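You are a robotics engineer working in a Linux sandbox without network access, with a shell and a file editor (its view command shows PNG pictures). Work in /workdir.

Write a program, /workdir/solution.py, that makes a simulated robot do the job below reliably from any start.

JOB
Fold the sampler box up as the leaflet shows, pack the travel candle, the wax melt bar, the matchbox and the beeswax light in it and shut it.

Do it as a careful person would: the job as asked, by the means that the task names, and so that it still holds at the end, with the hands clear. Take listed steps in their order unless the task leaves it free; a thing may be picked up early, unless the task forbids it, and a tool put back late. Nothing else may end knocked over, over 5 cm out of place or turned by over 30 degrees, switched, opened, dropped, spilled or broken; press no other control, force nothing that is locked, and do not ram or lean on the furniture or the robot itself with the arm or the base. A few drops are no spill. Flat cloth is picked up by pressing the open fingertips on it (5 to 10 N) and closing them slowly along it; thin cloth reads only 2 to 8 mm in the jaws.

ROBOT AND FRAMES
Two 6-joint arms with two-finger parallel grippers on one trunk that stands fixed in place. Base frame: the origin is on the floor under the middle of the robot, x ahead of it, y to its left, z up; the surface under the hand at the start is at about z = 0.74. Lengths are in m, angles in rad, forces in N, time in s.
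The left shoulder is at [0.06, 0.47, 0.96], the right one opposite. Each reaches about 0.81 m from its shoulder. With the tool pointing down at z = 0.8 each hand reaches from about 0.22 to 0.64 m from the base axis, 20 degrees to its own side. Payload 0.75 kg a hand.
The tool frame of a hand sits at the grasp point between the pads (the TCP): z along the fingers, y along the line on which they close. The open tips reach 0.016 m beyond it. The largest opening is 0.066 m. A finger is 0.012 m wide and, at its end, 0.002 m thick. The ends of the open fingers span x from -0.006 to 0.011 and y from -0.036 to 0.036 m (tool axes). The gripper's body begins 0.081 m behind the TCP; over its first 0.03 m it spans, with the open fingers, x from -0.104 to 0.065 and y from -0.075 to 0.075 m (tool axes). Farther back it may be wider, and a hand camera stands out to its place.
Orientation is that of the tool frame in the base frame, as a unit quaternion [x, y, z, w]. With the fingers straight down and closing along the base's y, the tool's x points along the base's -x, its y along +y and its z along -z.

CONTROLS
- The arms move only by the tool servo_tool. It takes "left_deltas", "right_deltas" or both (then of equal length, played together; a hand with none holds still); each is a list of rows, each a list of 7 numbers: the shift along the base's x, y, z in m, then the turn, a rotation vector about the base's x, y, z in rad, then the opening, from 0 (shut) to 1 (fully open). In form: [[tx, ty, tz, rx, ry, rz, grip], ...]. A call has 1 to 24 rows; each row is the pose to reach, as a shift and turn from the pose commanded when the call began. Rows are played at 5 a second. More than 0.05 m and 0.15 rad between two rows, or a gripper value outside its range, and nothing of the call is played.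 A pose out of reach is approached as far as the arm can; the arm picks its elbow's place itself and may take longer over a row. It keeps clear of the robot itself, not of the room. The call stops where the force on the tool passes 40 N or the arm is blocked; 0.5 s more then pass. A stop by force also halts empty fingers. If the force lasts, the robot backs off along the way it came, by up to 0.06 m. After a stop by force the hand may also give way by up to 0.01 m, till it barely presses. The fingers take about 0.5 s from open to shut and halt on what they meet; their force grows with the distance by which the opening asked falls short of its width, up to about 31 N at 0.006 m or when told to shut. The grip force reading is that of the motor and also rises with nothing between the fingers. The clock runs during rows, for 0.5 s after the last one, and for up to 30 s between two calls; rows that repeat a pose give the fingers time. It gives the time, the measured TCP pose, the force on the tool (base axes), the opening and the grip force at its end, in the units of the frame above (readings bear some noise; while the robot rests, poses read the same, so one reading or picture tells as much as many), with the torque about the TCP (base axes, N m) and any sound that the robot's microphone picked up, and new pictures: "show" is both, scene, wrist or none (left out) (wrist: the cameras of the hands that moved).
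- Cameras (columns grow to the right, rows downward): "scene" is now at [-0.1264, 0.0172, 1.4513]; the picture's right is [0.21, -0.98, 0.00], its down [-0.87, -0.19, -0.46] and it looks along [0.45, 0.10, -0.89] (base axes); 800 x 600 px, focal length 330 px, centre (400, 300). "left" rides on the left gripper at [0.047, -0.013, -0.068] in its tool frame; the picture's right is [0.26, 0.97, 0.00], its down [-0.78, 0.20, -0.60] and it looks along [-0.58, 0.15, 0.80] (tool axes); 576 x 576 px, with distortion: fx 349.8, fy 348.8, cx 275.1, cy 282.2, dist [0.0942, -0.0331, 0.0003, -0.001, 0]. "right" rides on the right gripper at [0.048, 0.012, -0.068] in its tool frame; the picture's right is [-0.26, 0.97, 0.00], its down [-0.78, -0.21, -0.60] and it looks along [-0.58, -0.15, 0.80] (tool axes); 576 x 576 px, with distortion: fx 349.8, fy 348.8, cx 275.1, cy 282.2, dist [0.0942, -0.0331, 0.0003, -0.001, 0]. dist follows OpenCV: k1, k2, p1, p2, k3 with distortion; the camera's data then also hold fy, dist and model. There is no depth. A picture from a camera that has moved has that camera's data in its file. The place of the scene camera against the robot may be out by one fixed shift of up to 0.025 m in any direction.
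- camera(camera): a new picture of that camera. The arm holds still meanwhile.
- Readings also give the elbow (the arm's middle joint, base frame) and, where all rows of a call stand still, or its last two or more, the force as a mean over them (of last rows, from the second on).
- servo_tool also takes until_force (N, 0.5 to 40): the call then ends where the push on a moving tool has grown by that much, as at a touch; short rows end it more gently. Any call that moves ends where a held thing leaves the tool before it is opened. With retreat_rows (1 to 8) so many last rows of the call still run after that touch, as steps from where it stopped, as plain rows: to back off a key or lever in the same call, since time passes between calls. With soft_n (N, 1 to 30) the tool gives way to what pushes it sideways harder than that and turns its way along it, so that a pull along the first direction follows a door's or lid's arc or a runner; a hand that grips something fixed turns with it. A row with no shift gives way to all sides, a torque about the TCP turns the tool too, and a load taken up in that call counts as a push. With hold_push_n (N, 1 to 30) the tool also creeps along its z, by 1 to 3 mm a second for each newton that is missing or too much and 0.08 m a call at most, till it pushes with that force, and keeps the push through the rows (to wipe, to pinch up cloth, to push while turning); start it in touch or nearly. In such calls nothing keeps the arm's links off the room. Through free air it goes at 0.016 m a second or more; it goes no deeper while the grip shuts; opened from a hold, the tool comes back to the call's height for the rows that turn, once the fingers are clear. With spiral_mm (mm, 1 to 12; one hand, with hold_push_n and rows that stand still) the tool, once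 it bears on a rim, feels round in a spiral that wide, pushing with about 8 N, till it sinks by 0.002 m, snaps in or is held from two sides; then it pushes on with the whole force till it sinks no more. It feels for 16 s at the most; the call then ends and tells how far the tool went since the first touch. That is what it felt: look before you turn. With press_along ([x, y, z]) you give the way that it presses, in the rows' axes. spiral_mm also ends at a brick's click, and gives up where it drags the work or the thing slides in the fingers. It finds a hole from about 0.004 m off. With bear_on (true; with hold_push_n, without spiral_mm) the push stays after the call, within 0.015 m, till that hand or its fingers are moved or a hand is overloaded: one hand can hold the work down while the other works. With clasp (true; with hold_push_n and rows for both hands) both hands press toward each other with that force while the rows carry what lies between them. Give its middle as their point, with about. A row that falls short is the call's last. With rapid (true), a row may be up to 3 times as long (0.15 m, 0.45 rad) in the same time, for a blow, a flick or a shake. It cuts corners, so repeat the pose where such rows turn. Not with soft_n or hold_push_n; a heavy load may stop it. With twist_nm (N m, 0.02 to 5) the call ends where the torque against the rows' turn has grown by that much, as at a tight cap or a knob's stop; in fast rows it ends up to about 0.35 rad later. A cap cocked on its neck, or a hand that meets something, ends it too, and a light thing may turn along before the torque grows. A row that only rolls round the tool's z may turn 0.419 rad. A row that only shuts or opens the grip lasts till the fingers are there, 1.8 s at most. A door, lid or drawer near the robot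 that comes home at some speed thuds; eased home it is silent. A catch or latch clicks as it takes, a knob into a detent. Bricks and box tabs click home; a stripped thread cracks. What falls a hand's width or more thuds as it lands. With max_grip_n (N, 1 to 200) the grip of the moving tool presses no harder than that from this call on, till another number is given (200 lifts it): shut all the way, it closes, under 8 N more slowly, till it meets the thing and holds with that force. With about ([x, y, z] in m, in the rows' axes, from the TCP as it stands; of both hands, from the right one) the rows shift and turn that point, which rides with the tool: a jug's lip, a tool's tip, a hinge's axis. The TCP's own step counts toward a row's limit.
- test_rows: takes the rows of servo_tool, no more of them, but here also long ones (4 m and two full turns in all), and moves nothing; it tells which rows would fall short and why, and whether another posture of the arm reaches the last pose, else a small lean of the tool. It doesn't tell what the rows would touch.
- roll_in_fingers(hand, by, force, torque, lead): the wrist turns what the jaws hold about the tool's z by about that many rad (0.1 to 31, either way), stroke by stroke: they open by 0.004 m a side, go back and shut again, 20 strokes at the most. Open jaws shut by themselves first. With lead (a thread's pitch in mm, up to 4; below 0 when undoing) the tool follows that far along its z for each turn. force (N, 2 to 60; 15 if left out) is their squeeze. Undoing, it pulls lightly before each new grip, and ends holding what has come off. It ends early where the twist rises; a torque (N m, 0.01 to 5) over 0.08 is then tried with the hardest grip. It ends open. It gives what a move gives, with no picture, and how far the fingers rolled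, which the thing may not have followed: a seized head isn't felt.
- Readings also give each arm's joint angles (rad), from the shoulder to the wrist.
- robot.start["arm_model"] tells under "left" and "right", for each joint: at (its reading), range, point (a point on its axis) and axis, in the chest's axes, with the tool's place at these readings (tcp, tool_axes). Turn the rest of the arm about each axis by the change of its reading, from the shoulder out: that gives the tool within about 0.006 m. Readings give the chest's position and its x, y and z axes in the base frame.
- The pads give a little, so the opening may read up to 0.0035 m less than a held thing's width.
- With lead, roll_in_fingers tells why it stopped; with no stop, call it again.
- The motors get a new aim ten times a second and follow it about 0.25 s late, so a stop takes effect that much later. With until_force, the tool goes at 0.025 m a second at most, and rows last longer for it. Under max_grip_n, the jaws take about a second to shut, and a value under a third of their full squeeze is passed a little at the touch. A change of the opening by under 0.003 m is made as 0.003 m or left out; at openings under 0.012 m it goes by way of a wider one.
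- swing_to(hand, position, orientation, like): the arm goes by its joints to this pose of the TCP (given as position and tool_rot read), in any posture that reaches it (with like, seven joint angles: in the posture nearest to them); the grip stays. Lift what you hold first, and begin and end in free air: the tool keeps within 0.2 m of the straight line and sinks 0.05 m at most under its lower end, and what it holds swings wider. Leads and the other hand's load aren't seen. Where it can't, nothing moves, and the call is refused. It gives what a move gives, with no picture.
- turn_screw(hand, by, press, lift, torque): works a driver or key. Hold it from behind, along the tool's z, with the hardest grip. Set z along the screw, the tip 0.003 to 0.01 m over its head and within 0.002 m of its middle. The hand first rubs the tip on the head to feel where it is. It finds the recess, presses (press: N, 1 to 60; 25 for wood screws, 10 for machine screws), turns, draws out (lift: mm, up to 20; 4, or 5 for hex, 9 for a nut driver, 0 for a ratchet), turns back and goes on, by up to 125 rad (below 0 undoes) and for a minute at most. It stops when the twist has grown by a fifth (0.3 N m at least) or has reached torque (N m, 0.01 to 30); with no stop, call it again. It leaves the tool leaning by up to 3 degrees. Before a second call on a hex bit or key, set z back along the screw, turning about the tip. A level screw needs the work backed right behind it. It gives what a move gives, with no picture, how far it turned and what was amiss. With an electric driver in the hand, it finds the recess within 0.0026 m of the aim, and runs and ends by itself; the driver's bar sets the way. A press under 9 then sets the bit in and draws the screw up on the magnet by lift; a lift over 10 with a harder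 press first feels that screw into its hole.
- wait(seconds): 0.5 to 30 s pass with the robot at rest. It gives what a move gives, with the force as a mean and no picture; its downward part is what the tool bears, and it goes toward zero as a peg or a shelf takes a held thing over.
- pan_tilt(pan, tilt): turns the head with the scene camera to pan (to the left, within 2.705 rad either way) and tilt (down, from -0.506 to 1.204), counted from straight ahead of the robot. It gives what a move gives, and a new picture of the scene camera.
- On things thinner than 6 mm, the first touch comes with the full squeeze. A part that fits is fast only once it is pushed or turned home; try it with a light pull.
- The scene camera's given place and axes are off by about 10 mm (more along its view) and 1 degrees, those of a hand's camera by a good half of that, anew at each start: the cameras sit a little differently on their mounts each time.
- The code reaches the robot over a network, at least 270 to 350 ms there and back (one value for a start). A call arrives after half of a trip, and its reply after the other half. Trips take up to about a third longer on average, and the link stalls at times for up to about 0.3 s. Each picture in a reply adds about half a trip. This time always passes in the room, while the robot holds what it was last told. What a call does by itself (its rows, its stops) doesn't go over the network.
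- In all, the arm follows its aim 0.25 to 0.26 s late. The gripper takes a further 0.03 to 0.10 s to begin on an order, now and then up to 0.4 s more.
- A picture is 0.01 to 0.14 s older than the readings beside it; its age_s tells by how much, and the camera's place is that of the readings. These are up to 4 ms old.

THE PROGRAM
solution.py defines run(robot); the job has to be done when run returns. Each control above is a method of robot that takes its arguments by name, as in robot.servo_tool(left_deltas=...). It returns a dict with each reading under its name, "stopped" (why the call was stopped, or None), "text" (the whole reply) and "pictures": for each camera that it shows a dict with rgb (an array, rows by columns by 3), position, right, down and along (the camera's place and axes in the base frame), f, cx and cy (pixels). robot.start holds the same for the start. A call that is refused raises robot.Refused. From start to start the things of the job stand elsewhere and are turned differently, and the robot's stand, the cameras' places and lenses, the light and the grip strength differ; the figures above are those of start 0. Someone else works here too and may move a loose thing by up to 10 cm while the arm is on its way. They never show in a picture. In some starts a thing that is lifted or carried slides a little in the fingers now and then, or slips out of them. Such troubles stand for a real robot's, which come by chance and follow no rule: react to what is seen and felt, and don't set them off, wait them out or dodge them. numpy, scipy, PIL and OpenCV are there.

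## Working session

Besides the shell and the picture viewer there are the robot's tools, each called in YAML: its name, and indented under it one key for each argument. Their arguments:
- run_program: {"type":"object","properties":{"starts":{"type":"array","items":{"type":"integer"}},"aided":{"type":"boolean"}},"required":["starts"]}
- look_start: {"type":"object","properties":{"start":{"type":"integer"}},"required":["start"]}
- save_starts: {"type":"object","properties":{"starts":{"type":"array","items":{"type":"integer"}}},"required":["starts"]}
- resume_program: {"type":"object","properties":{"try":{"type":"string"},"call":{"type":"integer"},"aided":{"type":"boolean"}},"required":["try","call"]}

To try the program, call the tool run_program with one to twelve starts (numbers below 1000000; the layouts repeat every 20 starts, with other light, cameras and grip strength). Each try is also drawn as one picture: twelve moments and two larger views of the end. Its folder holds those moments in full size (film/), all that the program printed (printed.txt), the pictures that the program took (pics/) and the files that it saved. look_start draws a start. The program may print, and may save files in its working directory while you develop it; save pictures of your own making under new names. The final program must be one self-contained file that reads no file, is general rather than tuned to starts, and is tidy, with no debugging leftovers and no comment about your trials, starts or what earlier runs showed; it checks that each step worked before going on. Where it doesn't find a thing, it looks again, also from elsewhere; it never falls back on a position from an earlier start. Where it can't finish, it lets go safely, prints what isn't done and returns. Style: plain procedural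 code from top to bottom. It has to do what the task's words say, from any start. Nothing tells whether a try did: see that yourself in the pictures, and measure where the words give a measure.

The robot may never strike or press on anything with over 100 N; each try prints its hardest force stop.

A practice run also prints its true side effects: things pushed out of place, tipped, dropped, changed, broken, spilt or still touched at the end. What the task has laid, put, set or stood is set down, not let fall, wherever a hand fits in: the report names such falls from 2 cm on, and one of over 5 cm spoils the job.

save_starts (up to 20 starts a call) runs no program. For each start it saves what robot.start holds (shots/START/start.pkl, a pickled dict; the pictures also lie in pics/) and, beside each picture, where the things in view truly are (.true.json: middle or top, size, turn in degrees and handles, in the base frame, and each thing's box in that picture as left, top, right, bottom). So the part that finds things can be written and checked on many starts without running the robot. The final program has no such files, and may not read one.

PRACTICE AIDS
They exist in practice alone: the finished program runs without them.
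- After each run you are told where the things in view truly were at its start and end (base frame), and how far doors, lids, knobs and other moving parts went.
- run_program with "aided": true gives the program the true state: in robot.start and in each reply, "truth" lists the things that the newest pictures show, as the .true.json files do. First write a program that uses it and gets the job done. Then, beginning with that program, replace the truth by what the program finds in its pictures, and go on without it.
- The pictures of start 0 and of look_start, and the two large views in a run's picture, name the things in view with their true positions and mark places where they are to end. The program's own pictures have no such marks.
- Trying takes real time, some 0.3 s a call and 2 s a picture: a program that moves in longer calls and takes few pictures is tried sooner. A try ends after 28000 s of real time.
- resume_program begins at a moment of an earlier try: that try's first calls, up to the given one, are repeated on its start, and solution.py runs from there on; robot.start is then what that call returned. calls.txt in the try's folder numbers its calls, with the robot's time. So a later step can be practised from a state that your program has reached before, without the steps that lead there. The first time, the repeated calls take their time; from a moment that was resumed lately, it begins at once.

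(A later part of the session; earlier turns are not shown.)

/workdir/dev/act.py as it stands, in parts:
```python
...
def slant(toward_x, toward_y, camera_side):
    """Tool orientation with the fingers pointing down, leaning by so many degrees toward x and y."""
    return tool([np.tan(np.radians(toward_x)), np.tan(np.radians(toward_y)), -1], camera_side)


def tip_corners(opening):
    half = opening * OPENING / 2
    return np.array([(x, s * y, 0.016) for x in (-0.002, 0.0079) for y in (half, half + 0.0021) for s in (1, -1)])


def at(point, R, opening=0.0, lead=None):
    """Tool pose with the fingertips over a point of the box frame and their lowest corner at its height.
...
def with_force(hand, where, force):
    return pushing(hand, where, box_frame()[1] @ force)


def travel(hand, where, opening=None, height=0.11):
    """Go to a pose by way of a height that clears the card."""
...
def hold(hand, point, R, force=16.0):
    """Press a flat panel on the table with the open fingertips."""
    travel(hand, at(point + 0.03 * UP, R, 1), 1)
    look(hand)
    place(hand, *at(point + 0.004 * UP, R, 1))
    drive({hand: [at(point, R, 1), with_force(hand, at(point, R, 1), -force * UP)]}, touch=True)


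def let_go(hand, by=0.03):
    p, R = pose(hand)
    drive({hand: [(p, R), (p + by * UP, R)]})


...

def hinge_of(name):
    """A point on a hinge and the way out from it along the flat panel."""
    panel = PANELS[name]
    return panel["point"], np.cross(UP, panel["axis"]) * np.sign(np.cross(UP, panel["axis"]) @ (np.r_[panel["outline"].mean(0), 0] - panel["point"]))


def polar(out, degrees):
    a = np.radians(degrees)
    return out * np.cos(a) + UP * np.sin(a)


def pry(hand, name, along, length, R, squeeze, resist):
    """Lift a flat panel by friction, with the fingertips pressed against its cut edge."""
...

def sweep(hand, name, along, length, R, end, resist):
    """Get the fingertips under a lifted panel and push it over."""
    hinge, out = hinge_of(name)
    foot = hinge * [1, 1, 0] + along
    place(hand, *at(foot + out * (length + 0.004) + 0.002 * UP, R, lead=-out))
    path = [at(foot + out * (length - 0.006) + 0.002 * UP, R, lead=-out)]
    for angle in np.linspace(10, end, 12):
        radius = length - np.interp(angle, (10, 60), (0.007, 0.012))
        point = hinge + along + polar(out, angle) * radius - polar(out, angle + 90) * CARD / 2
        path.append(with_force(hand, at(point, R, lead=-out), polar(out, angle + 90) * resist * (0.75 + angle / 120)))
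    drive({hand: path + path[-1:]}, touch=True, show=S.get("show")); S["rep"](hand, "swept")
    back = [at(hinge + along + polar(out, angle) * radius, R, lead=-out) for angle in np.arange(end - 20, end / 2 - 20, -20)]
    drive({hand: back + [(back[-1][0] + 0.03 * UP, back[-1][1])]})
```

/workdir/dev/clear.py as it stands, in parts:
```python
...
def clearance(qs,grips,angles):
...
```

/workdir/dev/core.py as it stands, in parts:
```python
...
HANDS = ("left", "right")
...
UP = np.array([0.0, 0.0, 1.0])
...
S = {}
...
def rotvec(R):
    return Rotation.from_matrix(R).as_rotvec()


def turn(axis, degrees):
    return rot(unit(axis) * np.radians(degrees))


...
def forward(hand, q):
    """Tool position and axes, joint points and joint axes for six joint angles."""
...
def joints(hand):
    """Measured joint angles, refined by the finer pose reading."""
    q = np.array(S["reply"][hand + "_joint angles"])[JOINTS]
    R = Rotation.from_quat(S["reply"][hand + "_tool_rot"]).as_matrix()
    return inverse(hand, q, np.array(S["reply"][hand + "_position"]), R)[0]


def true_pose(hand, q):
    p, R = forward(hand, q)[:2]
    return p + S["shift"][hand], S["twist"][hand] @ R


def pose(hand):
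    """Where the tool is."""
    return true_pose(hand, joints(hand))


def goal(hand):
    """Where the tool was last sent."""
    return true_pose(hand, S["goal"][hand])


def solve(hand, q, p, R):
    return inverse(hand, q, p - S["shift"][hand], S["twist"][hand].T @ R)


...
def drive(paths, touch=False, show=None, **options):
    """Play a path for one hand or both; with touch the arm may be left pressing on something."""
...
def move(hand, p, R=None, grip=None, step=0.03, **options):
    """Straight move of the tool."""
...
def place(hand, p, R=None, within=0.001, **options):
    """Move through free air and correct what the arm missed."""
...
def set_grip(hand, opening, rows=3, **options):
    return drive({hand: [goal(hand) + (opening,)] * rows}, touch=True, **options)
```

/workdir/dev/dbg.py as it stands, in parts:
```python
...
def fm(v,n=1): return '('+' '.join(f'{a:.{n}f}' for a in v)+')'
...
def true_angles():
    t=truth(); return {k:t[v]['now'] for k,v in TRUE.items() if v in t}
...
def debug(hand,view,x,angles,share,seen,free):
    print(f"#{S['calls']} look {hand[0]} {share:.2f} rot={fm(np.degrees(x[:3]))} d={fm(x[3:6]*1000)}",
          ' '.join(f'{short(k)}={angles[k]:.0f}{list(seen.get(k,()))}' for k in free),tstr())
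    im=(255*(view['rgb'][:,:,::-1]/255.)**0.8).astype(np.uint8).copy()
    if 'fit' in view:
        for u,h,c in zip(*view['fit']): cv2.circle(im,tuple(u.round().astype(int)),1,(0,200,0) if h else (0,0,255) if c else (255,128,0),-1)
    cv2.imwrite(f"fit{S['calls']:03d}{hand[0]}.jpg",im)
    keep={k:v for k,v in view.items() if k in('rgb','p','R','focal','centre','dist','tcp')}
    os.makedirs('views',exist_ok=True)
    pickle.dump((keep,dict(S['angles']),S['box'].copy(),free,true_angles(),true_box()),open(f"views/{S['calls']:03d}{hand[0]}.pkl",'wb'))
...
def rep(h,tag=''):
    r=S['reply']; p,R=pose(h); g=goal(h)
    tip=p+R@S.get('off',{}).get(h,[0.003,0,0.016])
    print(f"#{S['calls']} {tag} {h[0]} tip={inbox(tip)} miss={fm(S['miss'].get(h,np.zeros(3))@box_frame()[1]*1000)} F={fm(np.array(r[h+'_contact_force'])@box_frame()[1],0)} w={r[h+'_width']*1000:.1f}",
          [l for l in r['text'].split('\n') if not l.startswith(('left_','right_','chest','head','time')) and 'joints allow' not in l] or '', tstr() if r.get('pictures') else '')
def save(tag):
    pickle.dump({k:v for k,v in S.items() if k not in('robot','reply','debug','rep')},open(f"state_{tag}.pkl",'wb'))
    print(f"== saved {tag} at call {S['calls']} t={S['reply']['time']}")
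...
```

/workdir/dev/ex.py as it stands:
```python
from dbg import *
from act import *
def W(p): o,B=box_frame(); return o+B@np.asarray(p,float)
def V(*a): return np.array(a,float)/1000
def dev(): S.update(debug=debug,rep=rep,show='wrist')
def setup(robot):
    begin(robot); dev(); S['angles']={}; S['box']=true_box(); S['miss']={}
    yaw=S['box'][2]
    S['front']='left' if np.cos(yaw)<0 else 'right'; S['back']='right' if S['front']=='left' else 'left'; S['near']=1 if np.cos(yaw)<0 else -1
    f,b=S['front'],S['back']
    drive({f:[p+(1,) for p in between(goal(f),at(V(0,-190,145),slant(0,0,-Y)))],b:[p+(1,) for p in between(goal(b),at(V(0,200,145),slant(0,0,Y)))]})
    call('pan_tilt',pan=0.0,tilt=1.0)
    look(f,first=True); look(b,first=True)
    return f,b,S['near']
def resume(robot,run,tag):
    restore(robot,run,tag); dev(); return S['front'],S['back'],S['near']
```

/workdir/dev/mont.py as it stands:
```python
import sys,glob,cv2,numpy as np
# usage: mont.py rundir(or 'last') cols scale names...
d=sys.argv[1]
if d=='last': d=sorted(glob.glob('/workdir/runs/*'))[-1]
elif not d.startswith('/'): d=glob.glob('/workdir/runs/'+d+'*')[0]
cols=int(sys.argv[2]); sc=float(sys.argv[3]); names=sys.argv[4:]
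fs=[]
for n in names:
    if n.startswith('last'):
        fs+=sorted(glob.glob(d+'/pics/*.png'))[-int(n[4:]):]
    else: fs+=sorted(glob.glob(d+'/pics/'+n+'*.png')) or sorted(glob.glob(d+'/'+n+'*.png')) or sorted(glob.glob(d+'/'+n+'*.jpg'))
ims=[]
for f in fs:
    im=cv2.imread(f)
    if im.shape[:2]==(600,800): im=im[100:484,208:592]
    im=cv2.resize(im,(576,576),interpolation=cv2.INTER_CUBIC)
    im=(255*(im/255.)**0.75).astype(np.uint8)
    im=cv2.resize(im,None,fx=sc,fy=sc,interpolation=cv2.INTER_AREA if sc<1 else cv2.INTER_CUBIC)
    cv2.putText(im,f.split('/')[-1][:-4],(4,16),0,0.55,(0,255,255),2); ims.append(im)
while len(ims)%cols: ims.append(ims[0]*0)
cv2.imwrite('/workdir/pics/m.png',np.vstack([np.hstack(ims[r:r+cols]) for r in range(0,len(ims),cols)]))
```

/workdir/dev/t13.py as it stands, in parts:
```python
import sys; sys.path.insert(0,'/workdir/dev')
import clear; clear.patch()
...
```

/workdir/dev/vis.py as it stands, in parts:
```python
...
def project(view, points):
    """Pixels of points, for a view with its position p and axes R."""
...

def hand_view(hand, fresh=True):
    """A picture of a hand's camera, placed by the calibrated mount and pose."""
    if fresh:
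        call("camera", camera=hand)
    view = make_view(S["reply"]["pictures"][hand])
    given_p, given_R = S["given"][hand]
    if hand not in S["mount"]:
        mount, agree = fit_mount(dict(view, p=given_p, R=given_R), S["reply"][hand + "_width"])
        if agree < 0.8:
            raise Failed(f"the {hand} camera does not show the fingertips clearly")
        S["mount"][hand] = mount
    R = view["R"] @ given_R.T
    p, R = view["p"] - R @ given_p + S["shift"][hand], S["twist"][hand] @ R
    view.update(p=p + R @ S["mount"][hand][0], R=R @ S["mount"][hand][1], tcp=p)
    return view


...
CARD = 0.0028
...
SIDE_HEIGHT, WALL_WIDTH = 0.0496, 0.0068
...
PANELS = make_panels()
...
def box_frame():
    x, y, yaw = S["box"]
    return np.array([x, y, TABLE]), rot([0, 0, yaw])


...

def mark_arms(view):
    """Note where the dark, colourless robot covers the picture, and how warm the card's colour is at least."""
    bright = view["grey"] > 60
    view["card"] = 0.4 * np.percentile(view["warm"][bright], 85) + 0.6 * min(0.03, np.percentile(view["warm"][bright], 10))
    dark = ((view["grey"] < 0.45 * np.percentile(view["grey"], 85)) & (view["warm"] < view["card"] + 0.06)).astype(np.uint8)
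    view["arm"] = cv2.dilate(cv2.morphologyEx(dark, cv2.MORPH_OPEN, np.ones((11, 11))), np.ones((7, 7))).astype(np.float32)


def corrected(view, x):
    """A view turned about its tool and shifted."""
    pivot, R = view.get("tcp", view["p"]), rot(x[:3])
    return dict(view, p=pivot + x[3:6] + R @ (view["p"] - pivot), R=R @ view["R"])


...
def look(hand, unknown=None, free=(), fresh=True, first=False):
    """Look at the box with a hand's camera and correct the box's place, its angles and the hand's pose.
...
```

```bash
cd /workdir; python3 - <<'E'
s=open('dev/act.py').read()
a=s.index('def let_go'); b=s.index('def hinge_of')
s=s[:a]+'''def let_go(*hands):
    drive({hand: [pose(hand), (pose(hand)[0] + 0.03 * UP, pose(hand)[1])] for hand in hands})


def drag(holds, target):
    """Slide the box over the table to another place and turn, with both hands pressing on it."""
    for hand, (point, R) in holds.items():
        hold(hand, point, R, 7.0)
    start, paths = S["box"], {hand: [] for hand in holds}
    change = np.r_[target[:2] - start[:2], (target[2] - start[2] + np.pi) % (2 * np.pi) - np.pi]
    n = int(np.abs(change / [0.012, 0.012, 0.05]).max()) + 1
    for k in range(1, n + 1):
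        S["box"] = start + change * k / n
        for hand, (point, R) in holds.items():
            paths[hand].append(with_force(hand, at(point, R, 1), -7 * UP))
    drive(paths, touch=True)
    let_go(*holds)
    look(S["front"])


'''+s[b:]
open('dev/act.py','w').write(s)
E
cat > solution.py <<'E'
import sys; sys.path.insert(0,'/workdir/dev')
from ex import *
def run(robot):
    f,b,n=setup(robot)
    drag({f:(V(0,-45,2.8),slant(0,12,-Y)),b:(V(0,180,2.8),slant(0,-8,Y))},np.array([0.37,0.05,np.pi]))
    move(f,*at(V(100,-120,90),slant(0,12,-Y)))
    hold(b,V(0,30,2.8),slant(0,-28,Y)); rep(b,'hold')
    save('a')
    for s in (n,-n):
        R=slant(-10*s,14 if s==n else 35,-Y); name=('side',s)
        move(f,*at(V(100*s,-130,100),R)); travel(f,at(V(142*s,-42,15),R),0); look(f)
        for k in range(3):
            pry(f,name,V(0,-42,0),SIDE_HEIGHT,R,11,4.5); look(f,{name:(0,40)})
            if true_angles()[name]>6: break
        sweep(f,name,V(0,-42,0),SIDE_HEIGHT,R,140,4.5); look(f,{name:(0,100)})
        move(f,*at(V(100*s,-130,100),R))
        save(f's{s}')
E
```

```text
(no output)
```

run_program:
  starts: [2]
  aided: true

```text
start 2: the program ran to its end; ended at 132 s after 90 calls; force stops 0; side effects: sampler is still touched; picture: runs/017_start2/film.png
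truly, at the start (base frame, m): sampler box middle [0.409, 0.002, 0.741], turned -174.0 degrees; travel candle middle [0.472, -0.392, 0.75], turned -117.0 degrees; sampler box inside top [0.409, 0.0, 0.743], turned -174.0 degrees; wax melt bar middle [0.298, -0.356, 0.749], turned -61.0 degrees; matchbox middle [0.671, -0.171, 0.748], turned 128.0 degrees; beeswax light middle [0.515, 0.232, 0.749], turned 166.0 degrees; sampler box right side middle [0.299, -0.009, 0.741], turned to 0.0 degrees (shut 90.0, open 0.0); sampler box front wall middle [0.398, 0.108, 0.741], turned to -0.0 degrees (shut 90.0, open 0.0); sampler box right front ear middle [0.288, 0.098, 0.741], turned to -0.0 degrees (shut 90.0, open 0.0); sampler box right lid wing middle [0.33, -0.218, 0.741], turned to 0.0 degrees (shut 90.0, open 0.0); sampler box wall top middle [0.396, 0.135, 0.741], turned to -0.0 degrees (shut 90.0, open 0.0); sampler box lid middle [0.43, -0.204, 0.741], turned to 0.0 degrees (shut 90.0, open 0.0); sampler box inner wall middle [0.393, 0.163, 0.741], turned to 0.0 degrees (shut 90.0, open 0.0); sampler box right back ear middle [0.31, -0.114, 0.741], turned to 0.0 degrees (shut 90.0, open 0.0); sampler box back wall middle [0.42, -0.104, 0.741], turned to -0.0 degrees (shut 90.0, open 0.0); sampler box lid flap middle [0.44, -0.3, 0.741], turned to 0.0 degrees (shut 90.0, open 0.0)
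truly, at the end (base frame, m): sampler box middle [0.376, 0.033, 0.741], turned -177.0 degrees; travel candle middle [0.472, -0.392, 0.75], turned -117.0 degrees; sampler box inside top [0.376, 0.032, 0.743], turned -177.0 degrees; wax melt bar middle [0.298, -0.356, 0.749], turned -61.0 degrees; matchbox middle [0.671, -0.171, 0.748], turned 128.0 degrees; beeswax light middle [0.515, 0.232, 0.749], turned 166.0 degrees; sampler box back wall middle [0.381, -0.073, 0.742], turned to 0.2 degrees (shut 90.0, open 0.0); sampler box left side middle [0.487, 0.039, 0.741], turned to 0.1 degrees (shut 90.0, open 0.0); sampler box right side middle [0.265, 0.028, 0.742], turned to 0.1 degrees (shut 90.0, open 0.0); sampler box left front ear middle [0.482, 0.146, 0.742], turned to 0.2 degrees (shut 90.0, open 0.0); sampler box left back ear middle [0.492, -0.067, 0.742], turned to 0.4 degrees (shut 90.0, open 0.0); sampler box right back ear middle [0.27, -0.078, 0.742], turned to 0.1 degrees (shut 90.0, open 0.0); sampler box front wall middle [0.371, 0.14, 0.742], turned to 0.2 degrees (shut 90.0, open 0.0); sampler box wall top middle [0.369, 0.167, 0.742], turned to -0.0 degrees (shut 90.0, open 0.0); sampler box inner wall middle [0.368, 0.195, 0.742], turned to -0.0 degrees (shut 90.0, open 0.0); sampler box lid middle [0.386, -0.174, 0.742], turned to -0.2 degrees (shut 90.0, open 0.0)
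truly, parts that move: sampler box right side turns from 90 (shut) to 0 (open) degrees: 0 at the start, 0 to 0.1 on the way, 0.1 at the end; sampler box front wall turns from 90 (shut) to 0 (open) degrees: -0 at the start, -0 to 0.2 on the way, 0.2 at the end; sampler box right front ear turns from 90 (shut) to 0 (open) degrees: -0 at the start, -0 to 0.2 on the way, 0.2 at the end; sampler box right lid wing turns from 90 (shut) to 0 (open) degrees: 0 at the start, 0 to 0.1 on the way, 0.1 at the end; sampler box wall top turns from 90 (shut) to 0 (open) degrees: -0 at the start, -0 to -0 on the way, -0 at the end; sampler box lid turns from 90 (shut) to 0 (open) degrees: 0 at the start, -0.2 to 0 on the way, -0.2 at the end; sampler box inner wall turns from 90 (shut) to 0 (open) degrees: 0 at the start, 0 to 0 on the way, -0 at the end; sampler box right back ear turns from 90 (shut) to 0 (open) degrees: 0 at the start, 0 to 0.1 on the way, 0.1 at the end
0.1)  TRUE  box=(378 36 1) -178
#27 hold r tip=(0.0 30.0 5.7) miss=(-10.4 -18.5 32.8) F=(-2 -6 22) w=66.0  
== saved a at call 27 t=40.2
#30 look l 0.85 rot=(-0.1 0.2 -0.2) d=(-4.4 -0.9 0.7)  TRUE  box=(378 35 0) -178
#35 pried l tip=(141.4 -34.9 24.0) miss=(45.7 12.7 -10.8) F=(1 -3 3) w=0.0 ["left hand out of reach, approached as far as the arm can: row 1 (row 1: the arm would meet the robot's body; short by 0.022 m and 0.017 rad)"] TRUE  box=(378 35 0) -178
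#37 look l 0.60 rot=(-0.1 0.0 -1.8) d=(-3.1 1.5 2.2) side+=8[3, 22] TRUE  box=(378 35 0) -178
#42 pried l tip=(138.9 -30.6 27.6) miss=(44.0 16.6 -7.0) F=(-0 -1 1) w=0.0 ["left hand out of reach, approached as far as the arm can: row 1 (row 1: the arm would meet the robot's body; short by 0.026 m and 0.035 rad)"] TRUE  box=(378 35 0) -178
#44 look l 0.55 rot=(0.1 0.1 0.0) d=(-0.5 5.8 -0.3) side+=20[1, 20] TRUE  box=(378 35 0) -178
#49 pried l tip=(137.3 -32.8 28.1) miss=(43.4 14.7 -6.5) F=(0 -5 2) w=0.0 ["left hand out of reach, approached as far as the arm can: row 1 (row 1: the arm would meet the robot's body; short by 0.026 m and 0.052 rad)"] TRUE  box=(378 35 0) -178
#51 look l 0.46 rot=(0.0 -0.1 -0.0) d=(1.5 3.8 -0.9) side+=25[4, 26] TRUE  box=(378 35 0) -178
#56 swept l tip=(133.3 -29.3 27.9) miss=(86.0 18.4 6.2) F=(1 0 2) w=0.0 ["left hand out of reach, approached as far as the arm can: row 2 (row 2: the arm would meet the robot's body; short by 0.025 m and 0.052 rad)"] TRUE  box=(378 35 0) -178
#58 look l 0.78 rot=(-0.5 0.1 0.6) d=(-2.7 -0.7 -0.1) side+=42[0, 0] TRUE  box=(378 35 0) -178
== saved s1 at call 59 t=78.2
#62 look l 0.78 rot=(0.3 -0.4 1.8) d=(7.9 2.1 -3.8)  TRUE  box=(378 35 0) -178
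#66 pried l tip=(-91.7 -18.4 26.1) miss=(-2.8 0.1 3.9) F=(-9 5 -3) w=0.0  TRUE  box=(376 34 0) -177
#68 look l 0.92 rot=(0.2 0.0 -0.5) d=(-0.2 -0.9 -1.9) side-=7[29, 29] TRUE  box=(376 34 0) -177
#73 pried l tip=(-88.2 -16.7 20.2) miss=(0.3 1.9 -2.0) F=(-9 6 -3) w=0.0  TRUE  box=(376 34 0) -177
#75 look l 0.96 rot=(-0.1 -0.2 -0.0) d=(-0.4 -3.2 -0.4) side-=9[25, 25] TRUE  box=(376 34 0) -177
#80 pried l tip=(-87.1 -18.1 21.7) miss=(1.7 0.8 -0.5) F=(-9 6 -4) w=0.0  TRUE  box=(376 33 0) -177
#82 look l 0.95 rot=(-0.1 -0.1 0.0) d=(0.2 -1.2 -0.4) side-=9[25, 25] TRUE  box=(376 33 0) -177
#87 swept l tip=(-40.4 -38.7 13.5) miss=(0.0 0.4 0.9) F=(-6 5 -4) w=0.0  TRUE  box=(376 33 0) -177
#89 look l 0.73 rot=(0.2 0.4 -0.3) d=(2.4 3.6 2.1) side-=29[40, 49] TRUE  box=(376 33 0) -177
== saved s-1 at call 90 t=131.7
```

```bash
cd /workdir; head -c 1500 runs/017_start2/printed.txt | cut -c1-150 | head -9; python3 dev/mont.py last 3 0.8 fit030 fit037 fit062 fit068 fit089 fit02
```

```text
#3 look l 1.00 rot=(-0.4 -0.9 1.4) d=(-0.8 -1.7 0.0)  TRUE  box=(409 2 0) -174
#4 look r 1.00 rot=(0.7 0.5 -1.4) d=(-0.9 -1.3 1.1)  TRUE  box=(409 2 0) -174
#6 look l 0.99 rot=(-0.0 0.3 0.1) d=(0.2 -0.3 -0.7)  TRUE  box=(409 2 0) -174
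#13 look r 0.90 rot=(-0.1 0.1 -0.2) d=(0.6 -0.9 -0.1)  TRUE  box=(409 2 0) -174
#19 look l 1.00 rot=(0.1 -0.0 -2.0) d=(-5.4 13.9 0.5)  TRUE  box=(378 36 1) -178
#22 look r 0.95 rot=(-0.2 0.4 -0.1) d=(0.9 -0.5 0.1)  TRUE  box=(378 36 1) -178
#27 hold r tip=(0.0 30.0 5.7) miss=(-10.4 -18.5 32.8) F=(-2 -6 22) w=66.0  
== saved a at call 27 t=40.2
#30 look l 0.85 rot=(-0.1 0.2 -0.2) d=(-4.4 -0.9 0.7)  TRUE  box=(378 35 0) -178
```

View /workdir/pics/m.png

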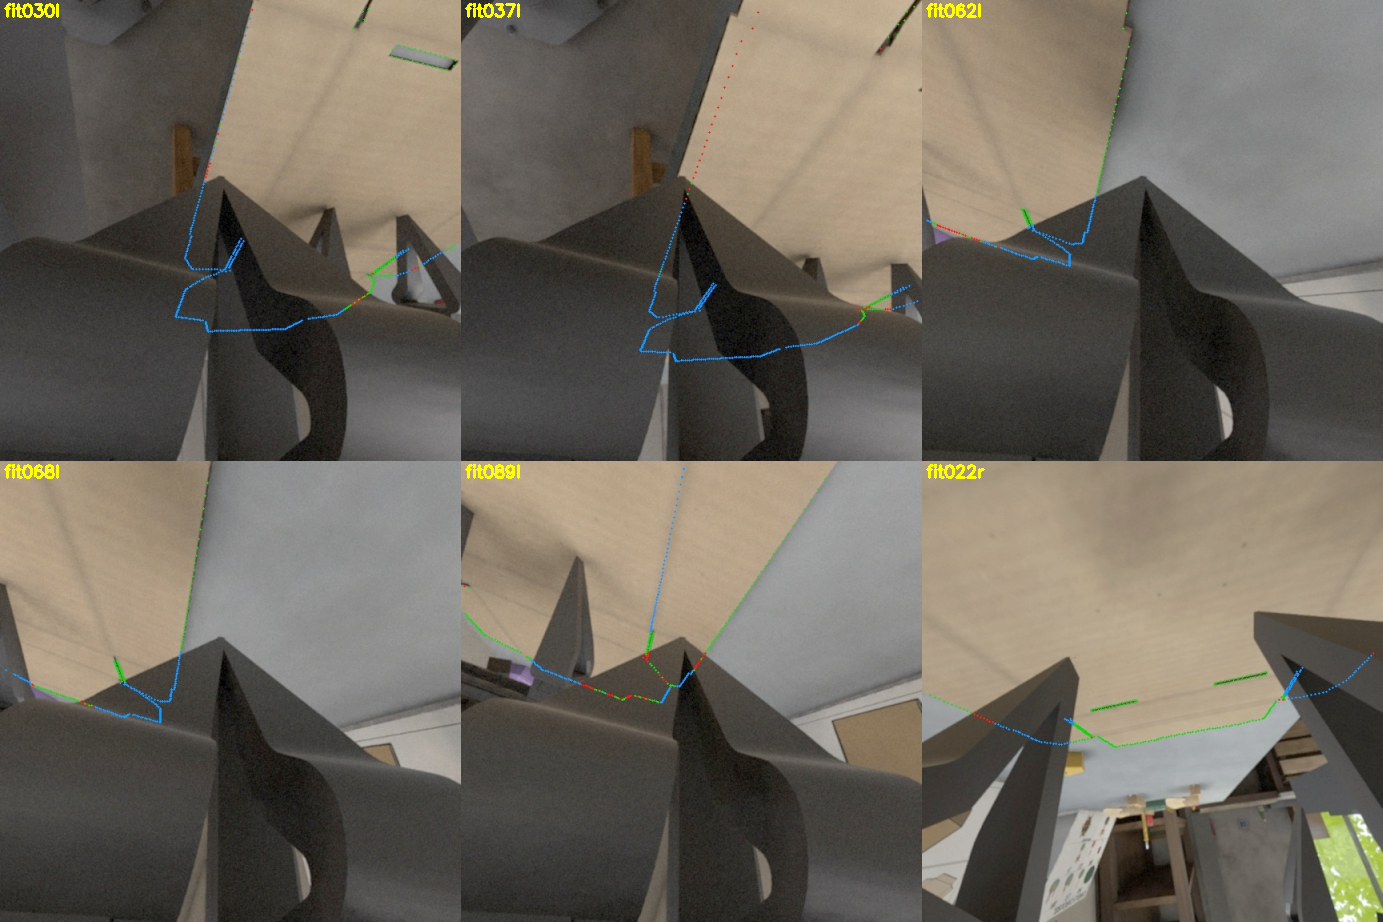

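```bash
cd /workdir; cat > solution.py <<'E'
import sys; sys.path.insert(0,'/workdir/dev')
from ex import *
import clear,re
def run(robot):
    f,b,n=resume(robot,'017','a'); qb=joints(b); log=[]
    first=True
    for gb in (1,):
      for (dx,dy,side,g),a,e in [((-10,14,-Y,0),(200,-42,5),(0,-42,5)),((-10,30,-Y,0),(200,-42,5),(0,-42,5)),((10,35,-Y,0),(-130,-60,5),(0,60,5)),
                         ((0,0,-Y,0),(0,-250,5),(0,0,5)),((0,15,-Y,0),(0,-200,5),(0,50,5)),((0,30,-Y,0),(0,-200,5),(0,50,5)),((0,30,-Y,1),(0,-200,5),(0,50,5)),
                         ((0,15,-Y,0),(70,-200,5),(70,50,5)),((0,15,-Y,0),(140,-160,5),(140,50,5)),((-30,15,-Y,0),(100,-160,5),(100,50,5)),
                         ((0,15,-X,0),(0,-200,5),(0,50,5)),((0,15,X,0),(0,-200,5),(0,50,5)),((0,30,-X,0),(0,-200,5),(0,50,5)),((0,30,-X,1),(0,-200,5),(0,50,5))]:
        R=slant(dx,dy,side); p0,R0=forward(f,S['command'][f])[:2]
        s=at(V(*a),R); lead=[(goal(f)[0]*[0,0,1]+W(V(0,-250,0))*[1,1,0],goal(f)[1]),(W(V(a[0],-250,60)),s[1])]
        poses=lead+[at(V(*k),R) for k in np.linspace(a,e,22)]; rows=[]; q=S['goal'][f]; qs=[]
        for p,Rr in poses:
            q=solve(f,q,p,Rr)[0]; qs.append(q); rows.append([float(v) for v in(*(p-S['shift'][f]-p0),*rotvec(S['twist'][f].T@Rr@R0.T),g)])
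        t=robot.test_rows(**{f+'_deltas':rows})['text']
        if first: print(t[:900]); first=False
        m=re.search(r"row (\d+): the arm would meet[^;]*; short by ([\d.]+)",t)
        if not m: print(dx,dy,side,g,a,e,'free',t[:100]); continue
        k=int(m.group(1))-1; 
        c=[clear.clearance({f:qs[k],b:qq},{f:g,b:1},{})['hands'] for qq in(qb,S['goal'][b])]
        print(dx,dy,fm(side,0),g,'stop at',fm(np.linspace(a,e,22)[k-2],0),'row',k+1,'short',m.group(2),[(round(x[0]*1000),x[1]) for x in c])
E
```

```text
(no output)
```

resume_program:
  try: "017_start2"
  call: 27

```text
start 2: the program ran to its end; ended at 46 s after 14 calls; force stops 0; side effects: sampler is still touched; picture: runs/018_start2/film.png
truly, at the start (base frame, m): sampler box middle [0.409, 0.002, 0.741], turned -174.0 degrees; travel candle middle [0.472, -0.392, 0.75], turned -117.0 degrees; sampler box inside top [0.409, 0.0, 0.743], turned -174.0 degrees; wax melt bar middle [0.298, -0.356, 0.749], turned -61.0 degrees; matchbox middle [0.671, -0.171, 0.748], turned 128.0 degrees; beeswax light middle [0.515, 0.232, 0.749], turned 166.0 degrees; sampler box right side middle [0.299, -0.009, 0.741], turned to 0.0 degrees (shut 90.0, open 0.0); sampler box front wall middle [0.398, 0.108, 0.741], turned to -0.0 degrees (shut 90.0, open 0.0); sampler box right front ear middle [0.288, 0.098, 0.741], turned to -0.0 degrees (shut 90.0, open 0.0); sampler box right lid wing middle [0.33, -0.218, 0.741], turned to 0.0 degrees (shut 90.0, open 0.0); sampler box wall top middle [0.396, 0.135, 0.741], turned to -0.0 degrees (shut 90.0, open 0.0); sampler box lid middle [0.43, -0.204, 0.741], turned to 0.0 degrees (shut 90.0, open 0.0); sampler box inner wall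 middle [0.393, 0.163, 0.741], turned to 0.0 degrees (shut 90.0, open 0.0); sampler box right back ear middle [0.31, -0.114, 0.741], turned to 0.0 degrees (shut 90.0, open 0.0); sampler box back wall middle [0.42, -0.104, 0.741], turned to -0.0 degrees (shut 90.0, open 0.0); sampler box lid flap middle [0.44, -0.3, 0.741], turned to 0.0 degrees (shut 90.0, open 0.0)
truly, at the end (base frame, m): sampler box middle [0.378, 0.035, 0.741], turned -178.0 degrees; travel candle middle [0.472, -0.392, 0.75], turned -117.0 degrees; sampler box inside top [0.378, 0.034, 0.743], turned -178.0 degrees; wax melt bar middle [0.298, -0.356, 0.749], turned -61.0 degrees; matchbox middle [0.671, -0.171, 0.748], turned 128.0 degrees; beeswax light middle [0.515, 0.232, 0.749], turned 166.0 degrees; sampler box back wall middle [0.382, -0.071, 0.741], turned to 0.1 degrees (shut 90.0, open 0.0); sampler box right front ear middle [0.263, 0.139, 0.742], turned to 0.2 degrees (shut 90.0, open 0.0); sampler box left side middle [0.489, 0.039, 0.741], turned to 0.1 degrees (shut 90.0, open 0.0); sampler box right side middle [0.267, 0.031, 0.742], turned to 0.1 degrees (shut 90.0, open 0.0); sampler box left back ear middle [0.493, -0.066, 0.741], turned to 0.1 degrees (shut 90.0, open 0.0); sampler box right back ear middle [0.271, -0.074, 0.742], turned to 0.1 degrees (shut 90.0, open 0.0); sampler box front wall middle [0.374, 0.142, 0.742], turned to 0.1 degrees (shut 90.0, open 0.0); sampler box wall top middle [0.373, 0.169, 0.742], turned to -0.0 degrees (shut 90.0, open 0.0); sampler box inner wall middle [0.372, 0.197, 0.742], turned to -0.0 degrees (shut 90.0, open 0.0); sampler box lid middle [0.386, -0.172, 0.742], turned to -0.1 degrees (shut 90.0, open 0.0)
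truly, parts that move: sampler box right side turns from 90 (shut) to 0 (open) degrees: 0 at the start, 0 to 0.1 on the way, 0.1 at the end; sampler box front wall turns from 90 (shut) to 0 (open) degrees: -0 at the start, -0 to 0.1 on the way, 0.1 at the end; sampler box right front ear turns from 90 (shut) to 0 (open) degrees: -0 at the start, -0 to 0.2 on the way, 0.2 at the end; sampler box right lid wing turns from 90 (shut) to 0 (open) degrees: 0 at the start, 0 to 0.1 on the way, 0.1 at the end; sampler box wall top turns from 90 (shut) to 0 (open) degrees: -0 at the start, -0 to -0 on the way, -0 at the end; sampler box lid turns from 90 (shut) to 0 (open) degrees: 0 at the start, -0.1 to 0 on the way, -0.1 at the end; sampler box inner wall turns from 90 (shut) to 0 (open) degrees: 0 at the start, 0 to 0 on the way, -0 at the end; sampler box right back ear turns from 90 (shut) to 0 (open) degrees: 0 at the start, 0 to 0.1 on the way, 0.1 at the end
left hand would fall short: row 2, 3, 4, 5, 6, 7, 8, 9, 10, 11, 12, 13 (row 2: the arm would meet the robot's body; short by 0.069 m and 0.07 rad; another posture of the arm reaches the last pose)
-10 14 (-0 -1 -0) 0 stop at (0 -42 5) row 2 short 0.069 [(60, 'finger/forearm'), (60, 'finger/forearm')]
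-10 30 (-0 -1 -0) 0 stop at (0 -42 5) row 2 short 0.071 [(60, 'finger/forearm'), (60, 'finger/forearm')]
10 35 (-0 -1 -0) 0 stop at (0 60 5) row 24 short 0.003 [(1, 'finger/finger'), (1, 'plate/d405')]
0 0 (-0 -1 -0) 0 stop at (0 -36 5) row 21 short 0.013 [(1, 'd405/d405'), (2, 'd405/wrist')]
0 15 (-0 -1 -0) 0 stop at (0 2 5) row 20 short 0.008 [(1, 'd405/d405'), (1, 'plate/d405')]
0 30 (-0 -1 -0) 0 stop at (0 50 5) row 24 short 0.009 [(1, 'd405/d405'), (1, 'plate/d405')]
0 30 (-0 -1 -0) 1 stop at (0 50 5) row 24 short 0.009 [(1, 'finger/finger'), (1, 'plate/d405')]
0 15 [-0. -1. -0.] 0 (70, -200, 5) (70, 50, 5) free every row is in reach
0 15 (-0 -1 -0) 0 stop at (140 50 5) row 2 short 0.01 [(60, 'finger/forearm'), (60, 'finger/forearm')]
-30 15 [-0. -1. -0.] 0 (100, -160, 5) (100, 50, 5) free left hand would fall short: row 2, 3, 4, 5, 6, 7, 8, 9, 10, 11, 12, 13, 14, 15, 16, 17, 18, 19, 20, 
0 15 (-1 -0 -0) 0 stop at (0 26 5) row 22 short 0.003 [(1, 'rail/plate'), (1, 'rail/d405')]
0 15 (1 0 0) 0 stop at (0 26 5) row 22 short 0.006 [(1, 'rail/plate'), (1, 'rail/d405')]
0 30 [-1. -0. -0.] 0 (0, -200, 5) (0, 50, 5) free left hand would fall short: row 2, 3, 4, 5, 6, 7, 8, 9, 10, 11, 12, 13, 14, 15, 16, 24 (row 2: joint
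0 30 [-1. -0. -0.] 1 (0, -200, 5) (0, 50, 5) free left hand would fall short: row 2, 3, 4, 5, 6, 7, 8, 9, 10, 11, 12, 13, 14, 15, 16, 24 (row 2: joint
```

```bash
cd /workdir; python3 - <<'E'
s=open('dev/vis.py').read()
a=s.index('def mark_arms'); b=s.index('def corrected')
s=s[:a]+'''def mark_arms(view, own=None):
    """Note where the robot covers the picture, and how warm the card's colour is at least."""
    mask = np.zeros(view["grey"].shape, np.uint8)
    for hand in HANDS:
        for points in arm_parts(hand, hand == own):
            depth = (points - view["p"]) @ view["R"][:, 2]
            if (depth > 0.006).sum() > 2:
                outline = cv2.convexHull(np.clip(project(view, points[depth > 0.006]), -9000, 9000).astype(np.int32))
                cv2.fillConvexPoly(mask, outline, 1)
                margin = 4 if hand == own else 3 + 0.008 * view["focal"][0] / max(depth.mean(), 0.08)
                cv2.polylines(mask, [outline], True, 1, int(2 * margin))
    view["arm"] = mask.astype(np.float32)
    warm = view["warm"][(mask == 0) & (view["grey"] > 50)]
    view["card"] = 0.35 * np.percentile(warm, 90) + 0.65 * min(0.03, np.percentile(warm, 10)) if len(warm) else 0.1


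'''+s[b:]
s=s.replace("    mark_arms(view)\n    slack","    mark_arms(view, hand)\n    slack")
s=s.replace('''def hand_view(''','''def block(near, far):
    """Points along the edges of a block between two rectangles, each given as x from, x to, y from, y to and z in mm."""
    ends = [[(x0, y0, z), (x1, y0, z), (x1, y1, z), (x0, y1, z)] for x0, x1, y0, y1, z in (near, far)]
    return np.linspace(*np.array(ends) / 1000, 10).reshape(-1, 3)


FINGER = [block((-2, 7.9, 0, 2.1, 16), (-26, 22, 5, 28, -50)), block((-24, 24, 4, 25, -44), (-30, 30, 4, 25, -56)),
          block((-30, 30, 4, 25, -56), (-22, 22, 3, 24, -81))]
PALM = [block((-26, 26, -76, 76, -81), (-26, 26, -76, 76, -108)), block((-48, 28, -28, 28, -92), (-48, 28, -28, 28, -200)),
        block((26, 65, -24, 24, -76), (26, 65, -24, 24, -102)), block((-130, -48, -22, 22, -100), (-130, -48, -22, 22, -148))]


def arm_parts(hand, fingers_only=False):
    """Convex pieces that cover an arm, as points in the base frame."""
    q, half = joints(hand), S["reply"][hand + "_width"] / 2
    p, R = true_pose(hand, q)
    parts = [(points + [0, half, 0]) * [1, s, 1] for points in FINGER for s in (1, -1)]
    parts = [p + points @ R.T for points in parts + ([] if fingers_only else PALM)]
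    shoulder, elbow, wrist = forward(hand, q)[2][[1, 2, 4]]
    cube = block((-40, 40, -40, 40, -40), (-40, 40, -40, 40, 40))
    return parts + ([] if fingers_only else [np.vstack([cube + a, cube + b]) for a, b in ((shoulder, elbow), (elbow, wrist))])


def hand_view(''')
open('dev/vis.py','w').write(s)
s=open('dev/dbg.py').read()
s=s.replace("    if 'fit' in view:","    cv2.drawContours(im,cv2.findContours(view['arm'].astype(np.uint8),cv2.RETR_LIST,cv2.CHAIN_APPROX_NONE)[0],-1,(255,0,255),1)\n    if 'fit' in view:")
s=s.replace("'dist','tcp')}","'dist','tcp')}; keep['arm']=view['arm'].astype(np.uint8); keep['card']=view['card']")
open('dev/dbg.py','w').write(s)
s=open('dev/act.py').read()
a=s.index('def pry'); b=s.index('def sweep')
s=s[:a]+'''def tip_in_box(hand, R, lead):
    """Where the leading corner of the shut fingertips is, in the box frame."""
    origin, axes = box_frame()
    p, actual = pose(hand)
    offset = R.T @ axes.T @ (origin - at(np.zeros(3), R, lead=lead)[0])
    return (p + actual @ offset - origin) @ axes


def pry(hand, name, along, length, R, squeeze, resist):
    """Lift a flat panel by friction, with the fingertips pressed against its cut edge; tells whether it came."""
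    hinge, out = hinge_of(name)
    foot = hinge * [1, 1, 0] + along
    place(hand, *at(foot + out * (length + 0.005) + 0.006 * UP, R, lead=-out), grip=0, within=0.002)
    path = [with_force(hand, at(foot + out * (length + 0.005), R, lead=-out), -2 * UP)]
    path += [with_force(hand, at(foot + out * length, R, lead=-out), -out * squeeze * k - 2 * UP) for k in (0.3, 0.7, 1, 1)]
    drive({hand: path}, touch=True, show=S.get("show")); S["rep"](hand, "caught")
    path = []
    for angle in (2, 8, 15, 22, 29, 36):
        force = -polar(out, angle) * squeeze + polar(out, angle + 90) * resist * min(angle / 20, 0.75 + angle / 80)
        path.append(with_force(hand, at(foot + polar(out, angle) * length, R, lead=-out), force))
    drive({hand: path}, touch=True, show=S.get("show")); S["rep"](hand, "pried")
    tip = tip_in_box(hand, R, -out) - foot
    print("   r", np.hypot(tip @ out, tip[2]).round(4), "angle", np.degrees(np.arctan2(tip[2], tip @ out)).round())
    move(hand, *at(foot + out * (length + 0.008) + 0.025 * UP, R, lead=-out))


'''+s[b:]
open('dev/act.py','w').write(s)
E
cat > solution.py <<'E'
import sys; sys.path.insert(0,'/workdir/dev')
from ex import *
def run(robot):
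    f,b,n=setup(robot)
    drag({f:(V(0,-45,2.8),slant(0,12,-Y)),b:(V(0,180,2.8),slant(0,-8,Y))},np.array([0.42,0.09,np.pi]))
    move(f,*at(V(100,-120,90),slant(0,12,-Y)))
    hold(b,V(0,30,2.8),slant(0,-28,Y)); rep(b,'hold')
    save('a')
    for s in (n,-n):
        R=slant(-10*s,14 if s==n else 32,-Y); name=('side',s)
        move(f,*at(V(115*s,-110,80),R),grip=1); look(f)
        for k in range(3):
            travel(f,at(V(142*s,-42,15),R),0,0.04); 
            pry(f,name,V(0,-42,0),SIDE_HEIGHT,R,11,4.5)
            move(f,*at(V(115*s,-110,80),R),grip=1); look(f,{name:(0,40)})
            if true_angles()[name]>6: break
        travel(f,at(V(142*s,-42,15),R),0,0.04); 
        sweep(f,name,V(0,-42,0),SIDE_HEIGHT,R,140,4.5)
        move(f,*at(V(115*s,-110,80),R),grip=1); look(f,{name:(0,100)})
        save(f's{s}')
E
cat > dev/last.sh <<'E'
cat $(ls -d /workdir/runs/* | tail -1)/printed.txt | cut -c1-${1:-200}
E
```

```text
(no output)
```

run_program:
  starts: [2]
  aided: true

```text
start 2: the program crashed; ended at 100 s after 60 calls; force stops 0; side effects: sampler is still touched; picture: runs/019_start2/film.png
truly, at the start (base frame, m): sampler box middle [0.409, 0.002, 0.741], turned -174.0 degrees; travel candle middle [0.472, -0.392, 0.75], turned -117.0 degrees; sampler box inside top [0.409, 0.0, 0.743], turned -174.0 degrees; wax melt bar middle [0.298, -0.356, 0.749], turned -61.0 degrees; matchbox middle [0.671, -0.171, 0.748], turned 128.0 degrees; beeswax light middle [0.515, 0.232, 0.749], turned 166.0 degrees; sampler box right side middle [0.299, -0.009, 0.741], turned to 0.0 degrees (shut 90.0, open 0.0); sampler box front wall middle [0.398, 0.108, 0.741], turned to -0.0 degrees (shut 90.0, open 0.0); sampler box right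 front ear middle [0.288, 0.098, 0.741], turned to -0.0 degrees (shut 90.0, open 0.0); sampler box right lid wing middle [0.33, -0.218, 0.741], turned to 0.0 degrees (shut 90.0, open 0.0); sampler box wall top middle [0.396, 0.135, 0.741], turned to -0.0 degrees (shut 90.0, open 0.0); sampler box lid middle [0.43, -0.204, 0.741], turned to 0.0 degrees (shut 90.0, open 0.0); sampler box inner wall middle [0.393, 0.163, 0.741], turned to 0.0 degrees (shut 90.0, open 0.0); sampler box right back ear middle [0.31, -0.114, 0.741], turned to 0.0 degrees (shut 90.0, open 0.0); sampler box back wall middle [0.42, -0.104, 0.741], turned to -0.0 degrees (shut 90.0, open 0.0); sampler box lid flap middle [0.44, -0.3, 0.741], turned to 0.0 degrees (shut 90.0, open 0.0)
truly, at the end (base frame, m): sampler box middle [0.435, 0.058, 0.741], turned 172.0 degrees; travel candle middle [0.472, -0.392, 0.75], turned -117.0 degrees; sampler box inside top [0.435, 0.056, 0.743], turned 172.0 degrees; wax melt bar middle [0.298, -0.356, 0.749], turned -61.0 degrees; matchbox middle [0.671, -0.171, 0.748], turned 128.0 degrees; beeswax light middle [0.561, 0.232, 0.749], turned -176.0 degrees; sampler box back wall middle [0.42, -0.048, 0.742], turned to 0.2 degrees (shut 90.0, open 0.0); sampler box left front ear middle [0.56, 0.148, 0.742], turned to 0.2 degrees (shut 90.0, open 0.0); sampler box right side middle [0.325, 0.073, 0.742], turned to 0.5 degrees (shut 90.0, open 0.0); sampler box left side middle [0.545, 0.042, 0.742], turned to 0.2 degrees (shut 90.0, open 0.0); sampler box front wall middle [0.45, 0.163, 0.742], turned to 0.6 degrees (shut 90.0, open 0.0); sampler box right back ear middle [0.31, -0.031, 0.742], turned to 0.6 degrees (shut 90.0, open 0.0); sampler box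 left back ear middle [0.53, -0.063, 0.742], turned to 0.1 degrees (shut 90.0, open 0.0); sampler box wall top middle [0.454, 0.19, 0.742], turned to 0.1 degrees (shut 90.0, open 0.0); box leaflet middle [0.724, 0.101, 0.873], turned -88.0 degrees; sampler box inner wall middle [0.458, 0.218, 0.742], turned to 0.1 degrees (shut 90.0, open 0.0)
truly, parts that move: sampler box right side turns from 90 (shut) to 0 (open) degrees: 0 at the start, 0 to 0.5 on the way, 0.5 at the end; sampler box front wall turns from 90 (shut) to 0 (open) degrees: -0 at the start, -0 to 0.8 on the way, 0.6 at the end; sampler box right front ear turns from 90 (shut) to 0 (open) degrees: -0 at the start, -0 to 0.3 on the way, 0.3 at the end; sampler box right lid wing turns from 90 (shut) to 0 (open) degrees: 0 at the start, 0 to 0.2 on the way, 0.2 at the end; sampler box wall top turns from 90 (shut) to 0 (open) degrees: -0 at the start, -0 to 0.1 on the way, 0.1 at the end; sampler box lid turns from 90 (shut) to 0 (open) degrees: 0 at the start, -0.2 to 0 on the way, -0.2 at the end; sampler box inner wall turns from 90 (shut) to 0 (open) degrees: 0 at the start, 0 to 0.1 on the way, 0.1 at the end; sampler box right back ear turns from 90 (shut) to 0 (open) degrees: 0 at the start, 0 to 0.6 on the way, 0.6 at the end
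(409 2 0) -174
#13 look r 0.98 rot=(-0.1 0.0 -0.3) d=(0.2 -0.5 0.2)  TRUE  box=(409 2 0) -174
#21 look l 1.00 rot=(0.2 -0.0 -1.9) d=(1.7 17.8 0.4)  TRUE  box=(421 72 1) -178
#24 look r 0.97 rot=(-0.1 0.5 0.0) d=(0.8 -1.0 0.2)  TRUE  box=(421 72 1) -178
#29 hold r tip=(0.1 29.8 6.3) miss=(-9.1 -20.9 40.2) F=(-4 -7 25) w=65.3  
== saved a at call 29 t=43.5
#31 look l 0.99 rot=(-0.4 0.1 -0.1) d=(-1.2 0.2 1.2)  TRUE  box=(420 72 0) -178
#34 caught l tip=(126.1 -43.5 4.2) miss=(11.9 1.2 -0.4) F=(11 -2 0) w=0.0  TRUE  box=(427 66 0) 178
#35 pried l tip=(101.5 -48.0 37.0) miss=(0.8 -1.1 2.7) F=(1 -2 -3) w=0.0  TRUE  box=(427 65 0) 177
   r 0.0378 angle 70.0
#38 look l 0.99 rot=(-0.1 -0.0 4.4) d=(-15.4 -3.3 -0.3) side+=1[52, 52] TRUE  box=(427 65 0) 177
#41 caught l tip=(111.8 -43.8 7.6) miss=(-2.7 0.8 1.8) F=(-0 0 -1) w=0.0  TRUE  box=(434 59 0) 173
#42 pried l tip=(101.2 -49.3 35.2) miss=(-0.4 -1.7 -0.1) F=(2 -1 -5) w=0.0  TRUE  box=(434 59 0) 173
   r 0.036 angle 70.0
#45 look l 0.99 rot=(0.1 -0.0 4.6) d=(-16.0 -3.7 -0.1) side+=1[52, 52] TRUE  box=(434 59 0) 173
#48 caught l tip=(114.1 -43.5 9.5) miss=(-1.0 1.4 2.7) F=(2 0 -3) w=0.0  TRUE  box=(435 58 0) 172
#49 pried l tip=(103.4 -48.3 38.7) miss=(0.6 -0.4 2.4) F=(1 -1 -4) w=0.0  TRUE  box=(435 58 0) 172
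   r 0.0401 angle 68.0
#52 look l 0.99 rot=(0.1 -0.0 1.0) d=(-3.2 -0.1 0.0) side+=1[52, 52] TRUE  box=(435 58 0) 172
#55 swept l tip=(53.8 -48.6 21.5) miss=(0.9 -0.1 -1.3) F=(6 -4 1) w=0.0  TRUE  box=(435 58 0) 172
#58 look l 0.99 rot=(0.0 -0.1 0.0) d=(0.7 -0.0 -0.0) side+=1[52, 52] TRUE  box=(435 58 0) 172
== saved s1 at call 58 t=94.5
#60 look l 1.00 rot=(0.9 0.4 0.3) d=(-0.2 1.4 -1.2)  TRUE  box=(435 58 0) 172
Traceback (most recent call last):
  File "solution.py", line 13, in run
    travel(f,at(V(142*s,-42,15),R),0,0.04);
    ~~~~~~^^^^^^^^^^^^^^^^^^^^^^^^^^^^^^^^
  File "/workdir/dev/act.py", line 42, in travel
    drive({hand: path})
    ~~~~~^^^^^^^^^^^^^^
  File "/workdir/dev/core.py", line 186, in drive
    plans = {hand: plan(hand, path) for hand, path in paths.items()}
                   ~~~~^^^^^^^^^^^^
  File "/workdir/dev/core.py", line 167, in plan
    raise Failed(f"the {hand} hand cannot reach {np.round(point[0], 3)}")
core.Failed: the left hand cannot reach [0.573 0.138 0.822]
```

```bash
cd /workdir; python3 - <<'E'
s=open('dev/act.py').read()
a=s.index('def tip_in_box'); b=s.index('def sweep')
s=s[:a]+'''def pry(hand, name, edge, R, roll, press=14.0, squeeze=12.0):
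    """Crease a flat panel: one finger pins the card beyond the hinge, the other grips the cut edge, and the hand rolls up."""
    hinge, out = hinge_of(name)
    axis, length, span = PANELS[name]["axis"], (edge - hinge) @ out, OPENING - 0.003
    pin = edge - out * span + CARD * UP

    def rolled(degrees, width, height=0.0):
        turned = turn(axis, degrees) @ R
        corners = tip_corners(width / OPENING) @ turned.T
        inner = corners[corners @ out < (corners @ out).mean()]
        origin, axes = box_frame()
        return origin + axes @ (pin + height * UP - inner[(inner @ (out * 0.2 - UP)).argmax()]), axes @ turned

    def width_at(degrees):
        inside, a = span - length, np.radians(max(degrees, 0))
        return inside * np.cos(a) + np.sqrt(length ** 2 - (inside * np.sin(a)) ** 2)

    travel(hand, rolled(-3.5, OPENING, 0.02), 1, 0.06)
    place(hand, *rolled(-3.5, OPENING, 0.005))
    drive({hand: [rolled(-3.5, OPENING, 0.001), with_force(hand, rolled(-3.5, OPENING), -press * UP)]}, touch=True, show=S.get("show")); S["rep"](hand, "pinned")
    grip = (span - 0.014) / OPENING
    drive({hand: [with_force(hand, rolled(a, width_at(a)), -press * UP) + (grip,) for a in (-3.5, -3, -2.5, -2, -1, 0)]}, touch=True, max_grip_n=squeeze, show=S.get("show")); S["rep"](hand, "squeezed")
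    drive({hand: [with_force(hand, rolled(a, width_at(a)), -press * UP) for a in np.linspace(2, roll, 7)]}, touch=True, show=S.get("show")); S["rep"](hand, f"rolled {width_at(roll):.4f}")
    held = abs(S["reply"][hand + "_width"] - width_at(roll)) < 0.006
    set_grip(hand, 1, max_grip_n=200)
    drive({hand: [rolled(roll, OPENING, 0.002), rolled(roll, OPENING, 0.03)]})
    return held


'''+s[b:]
open('dev/act.py','w').write(s)
E
cat > solution.py <<'E'
import sys; sys.path.insert(0,'/workdir/dev')
from ex import *
def run(robot):
    f,b,n=resume(robot,'019','a')
    let_go(b); move(b,*at(V(0,220,120),slant(0,-10,Y)))
    for s in (n,-n):
        R=slant(0,5 if s==n else 20,-Y); name=('side',s)
        move(f,*at(V(95*s,-90,70),R),grip=1); look(f)
        for k in range(3):
            pry(f,name,V(136*s,-30,0),R,25)
            move(f,*at(V(95*s,-90,70),R),grip=1); look(f,{name:(0,40)})
            if true_angles()[name]>6: break
    save('b')
E
```

```text
(no output)
```

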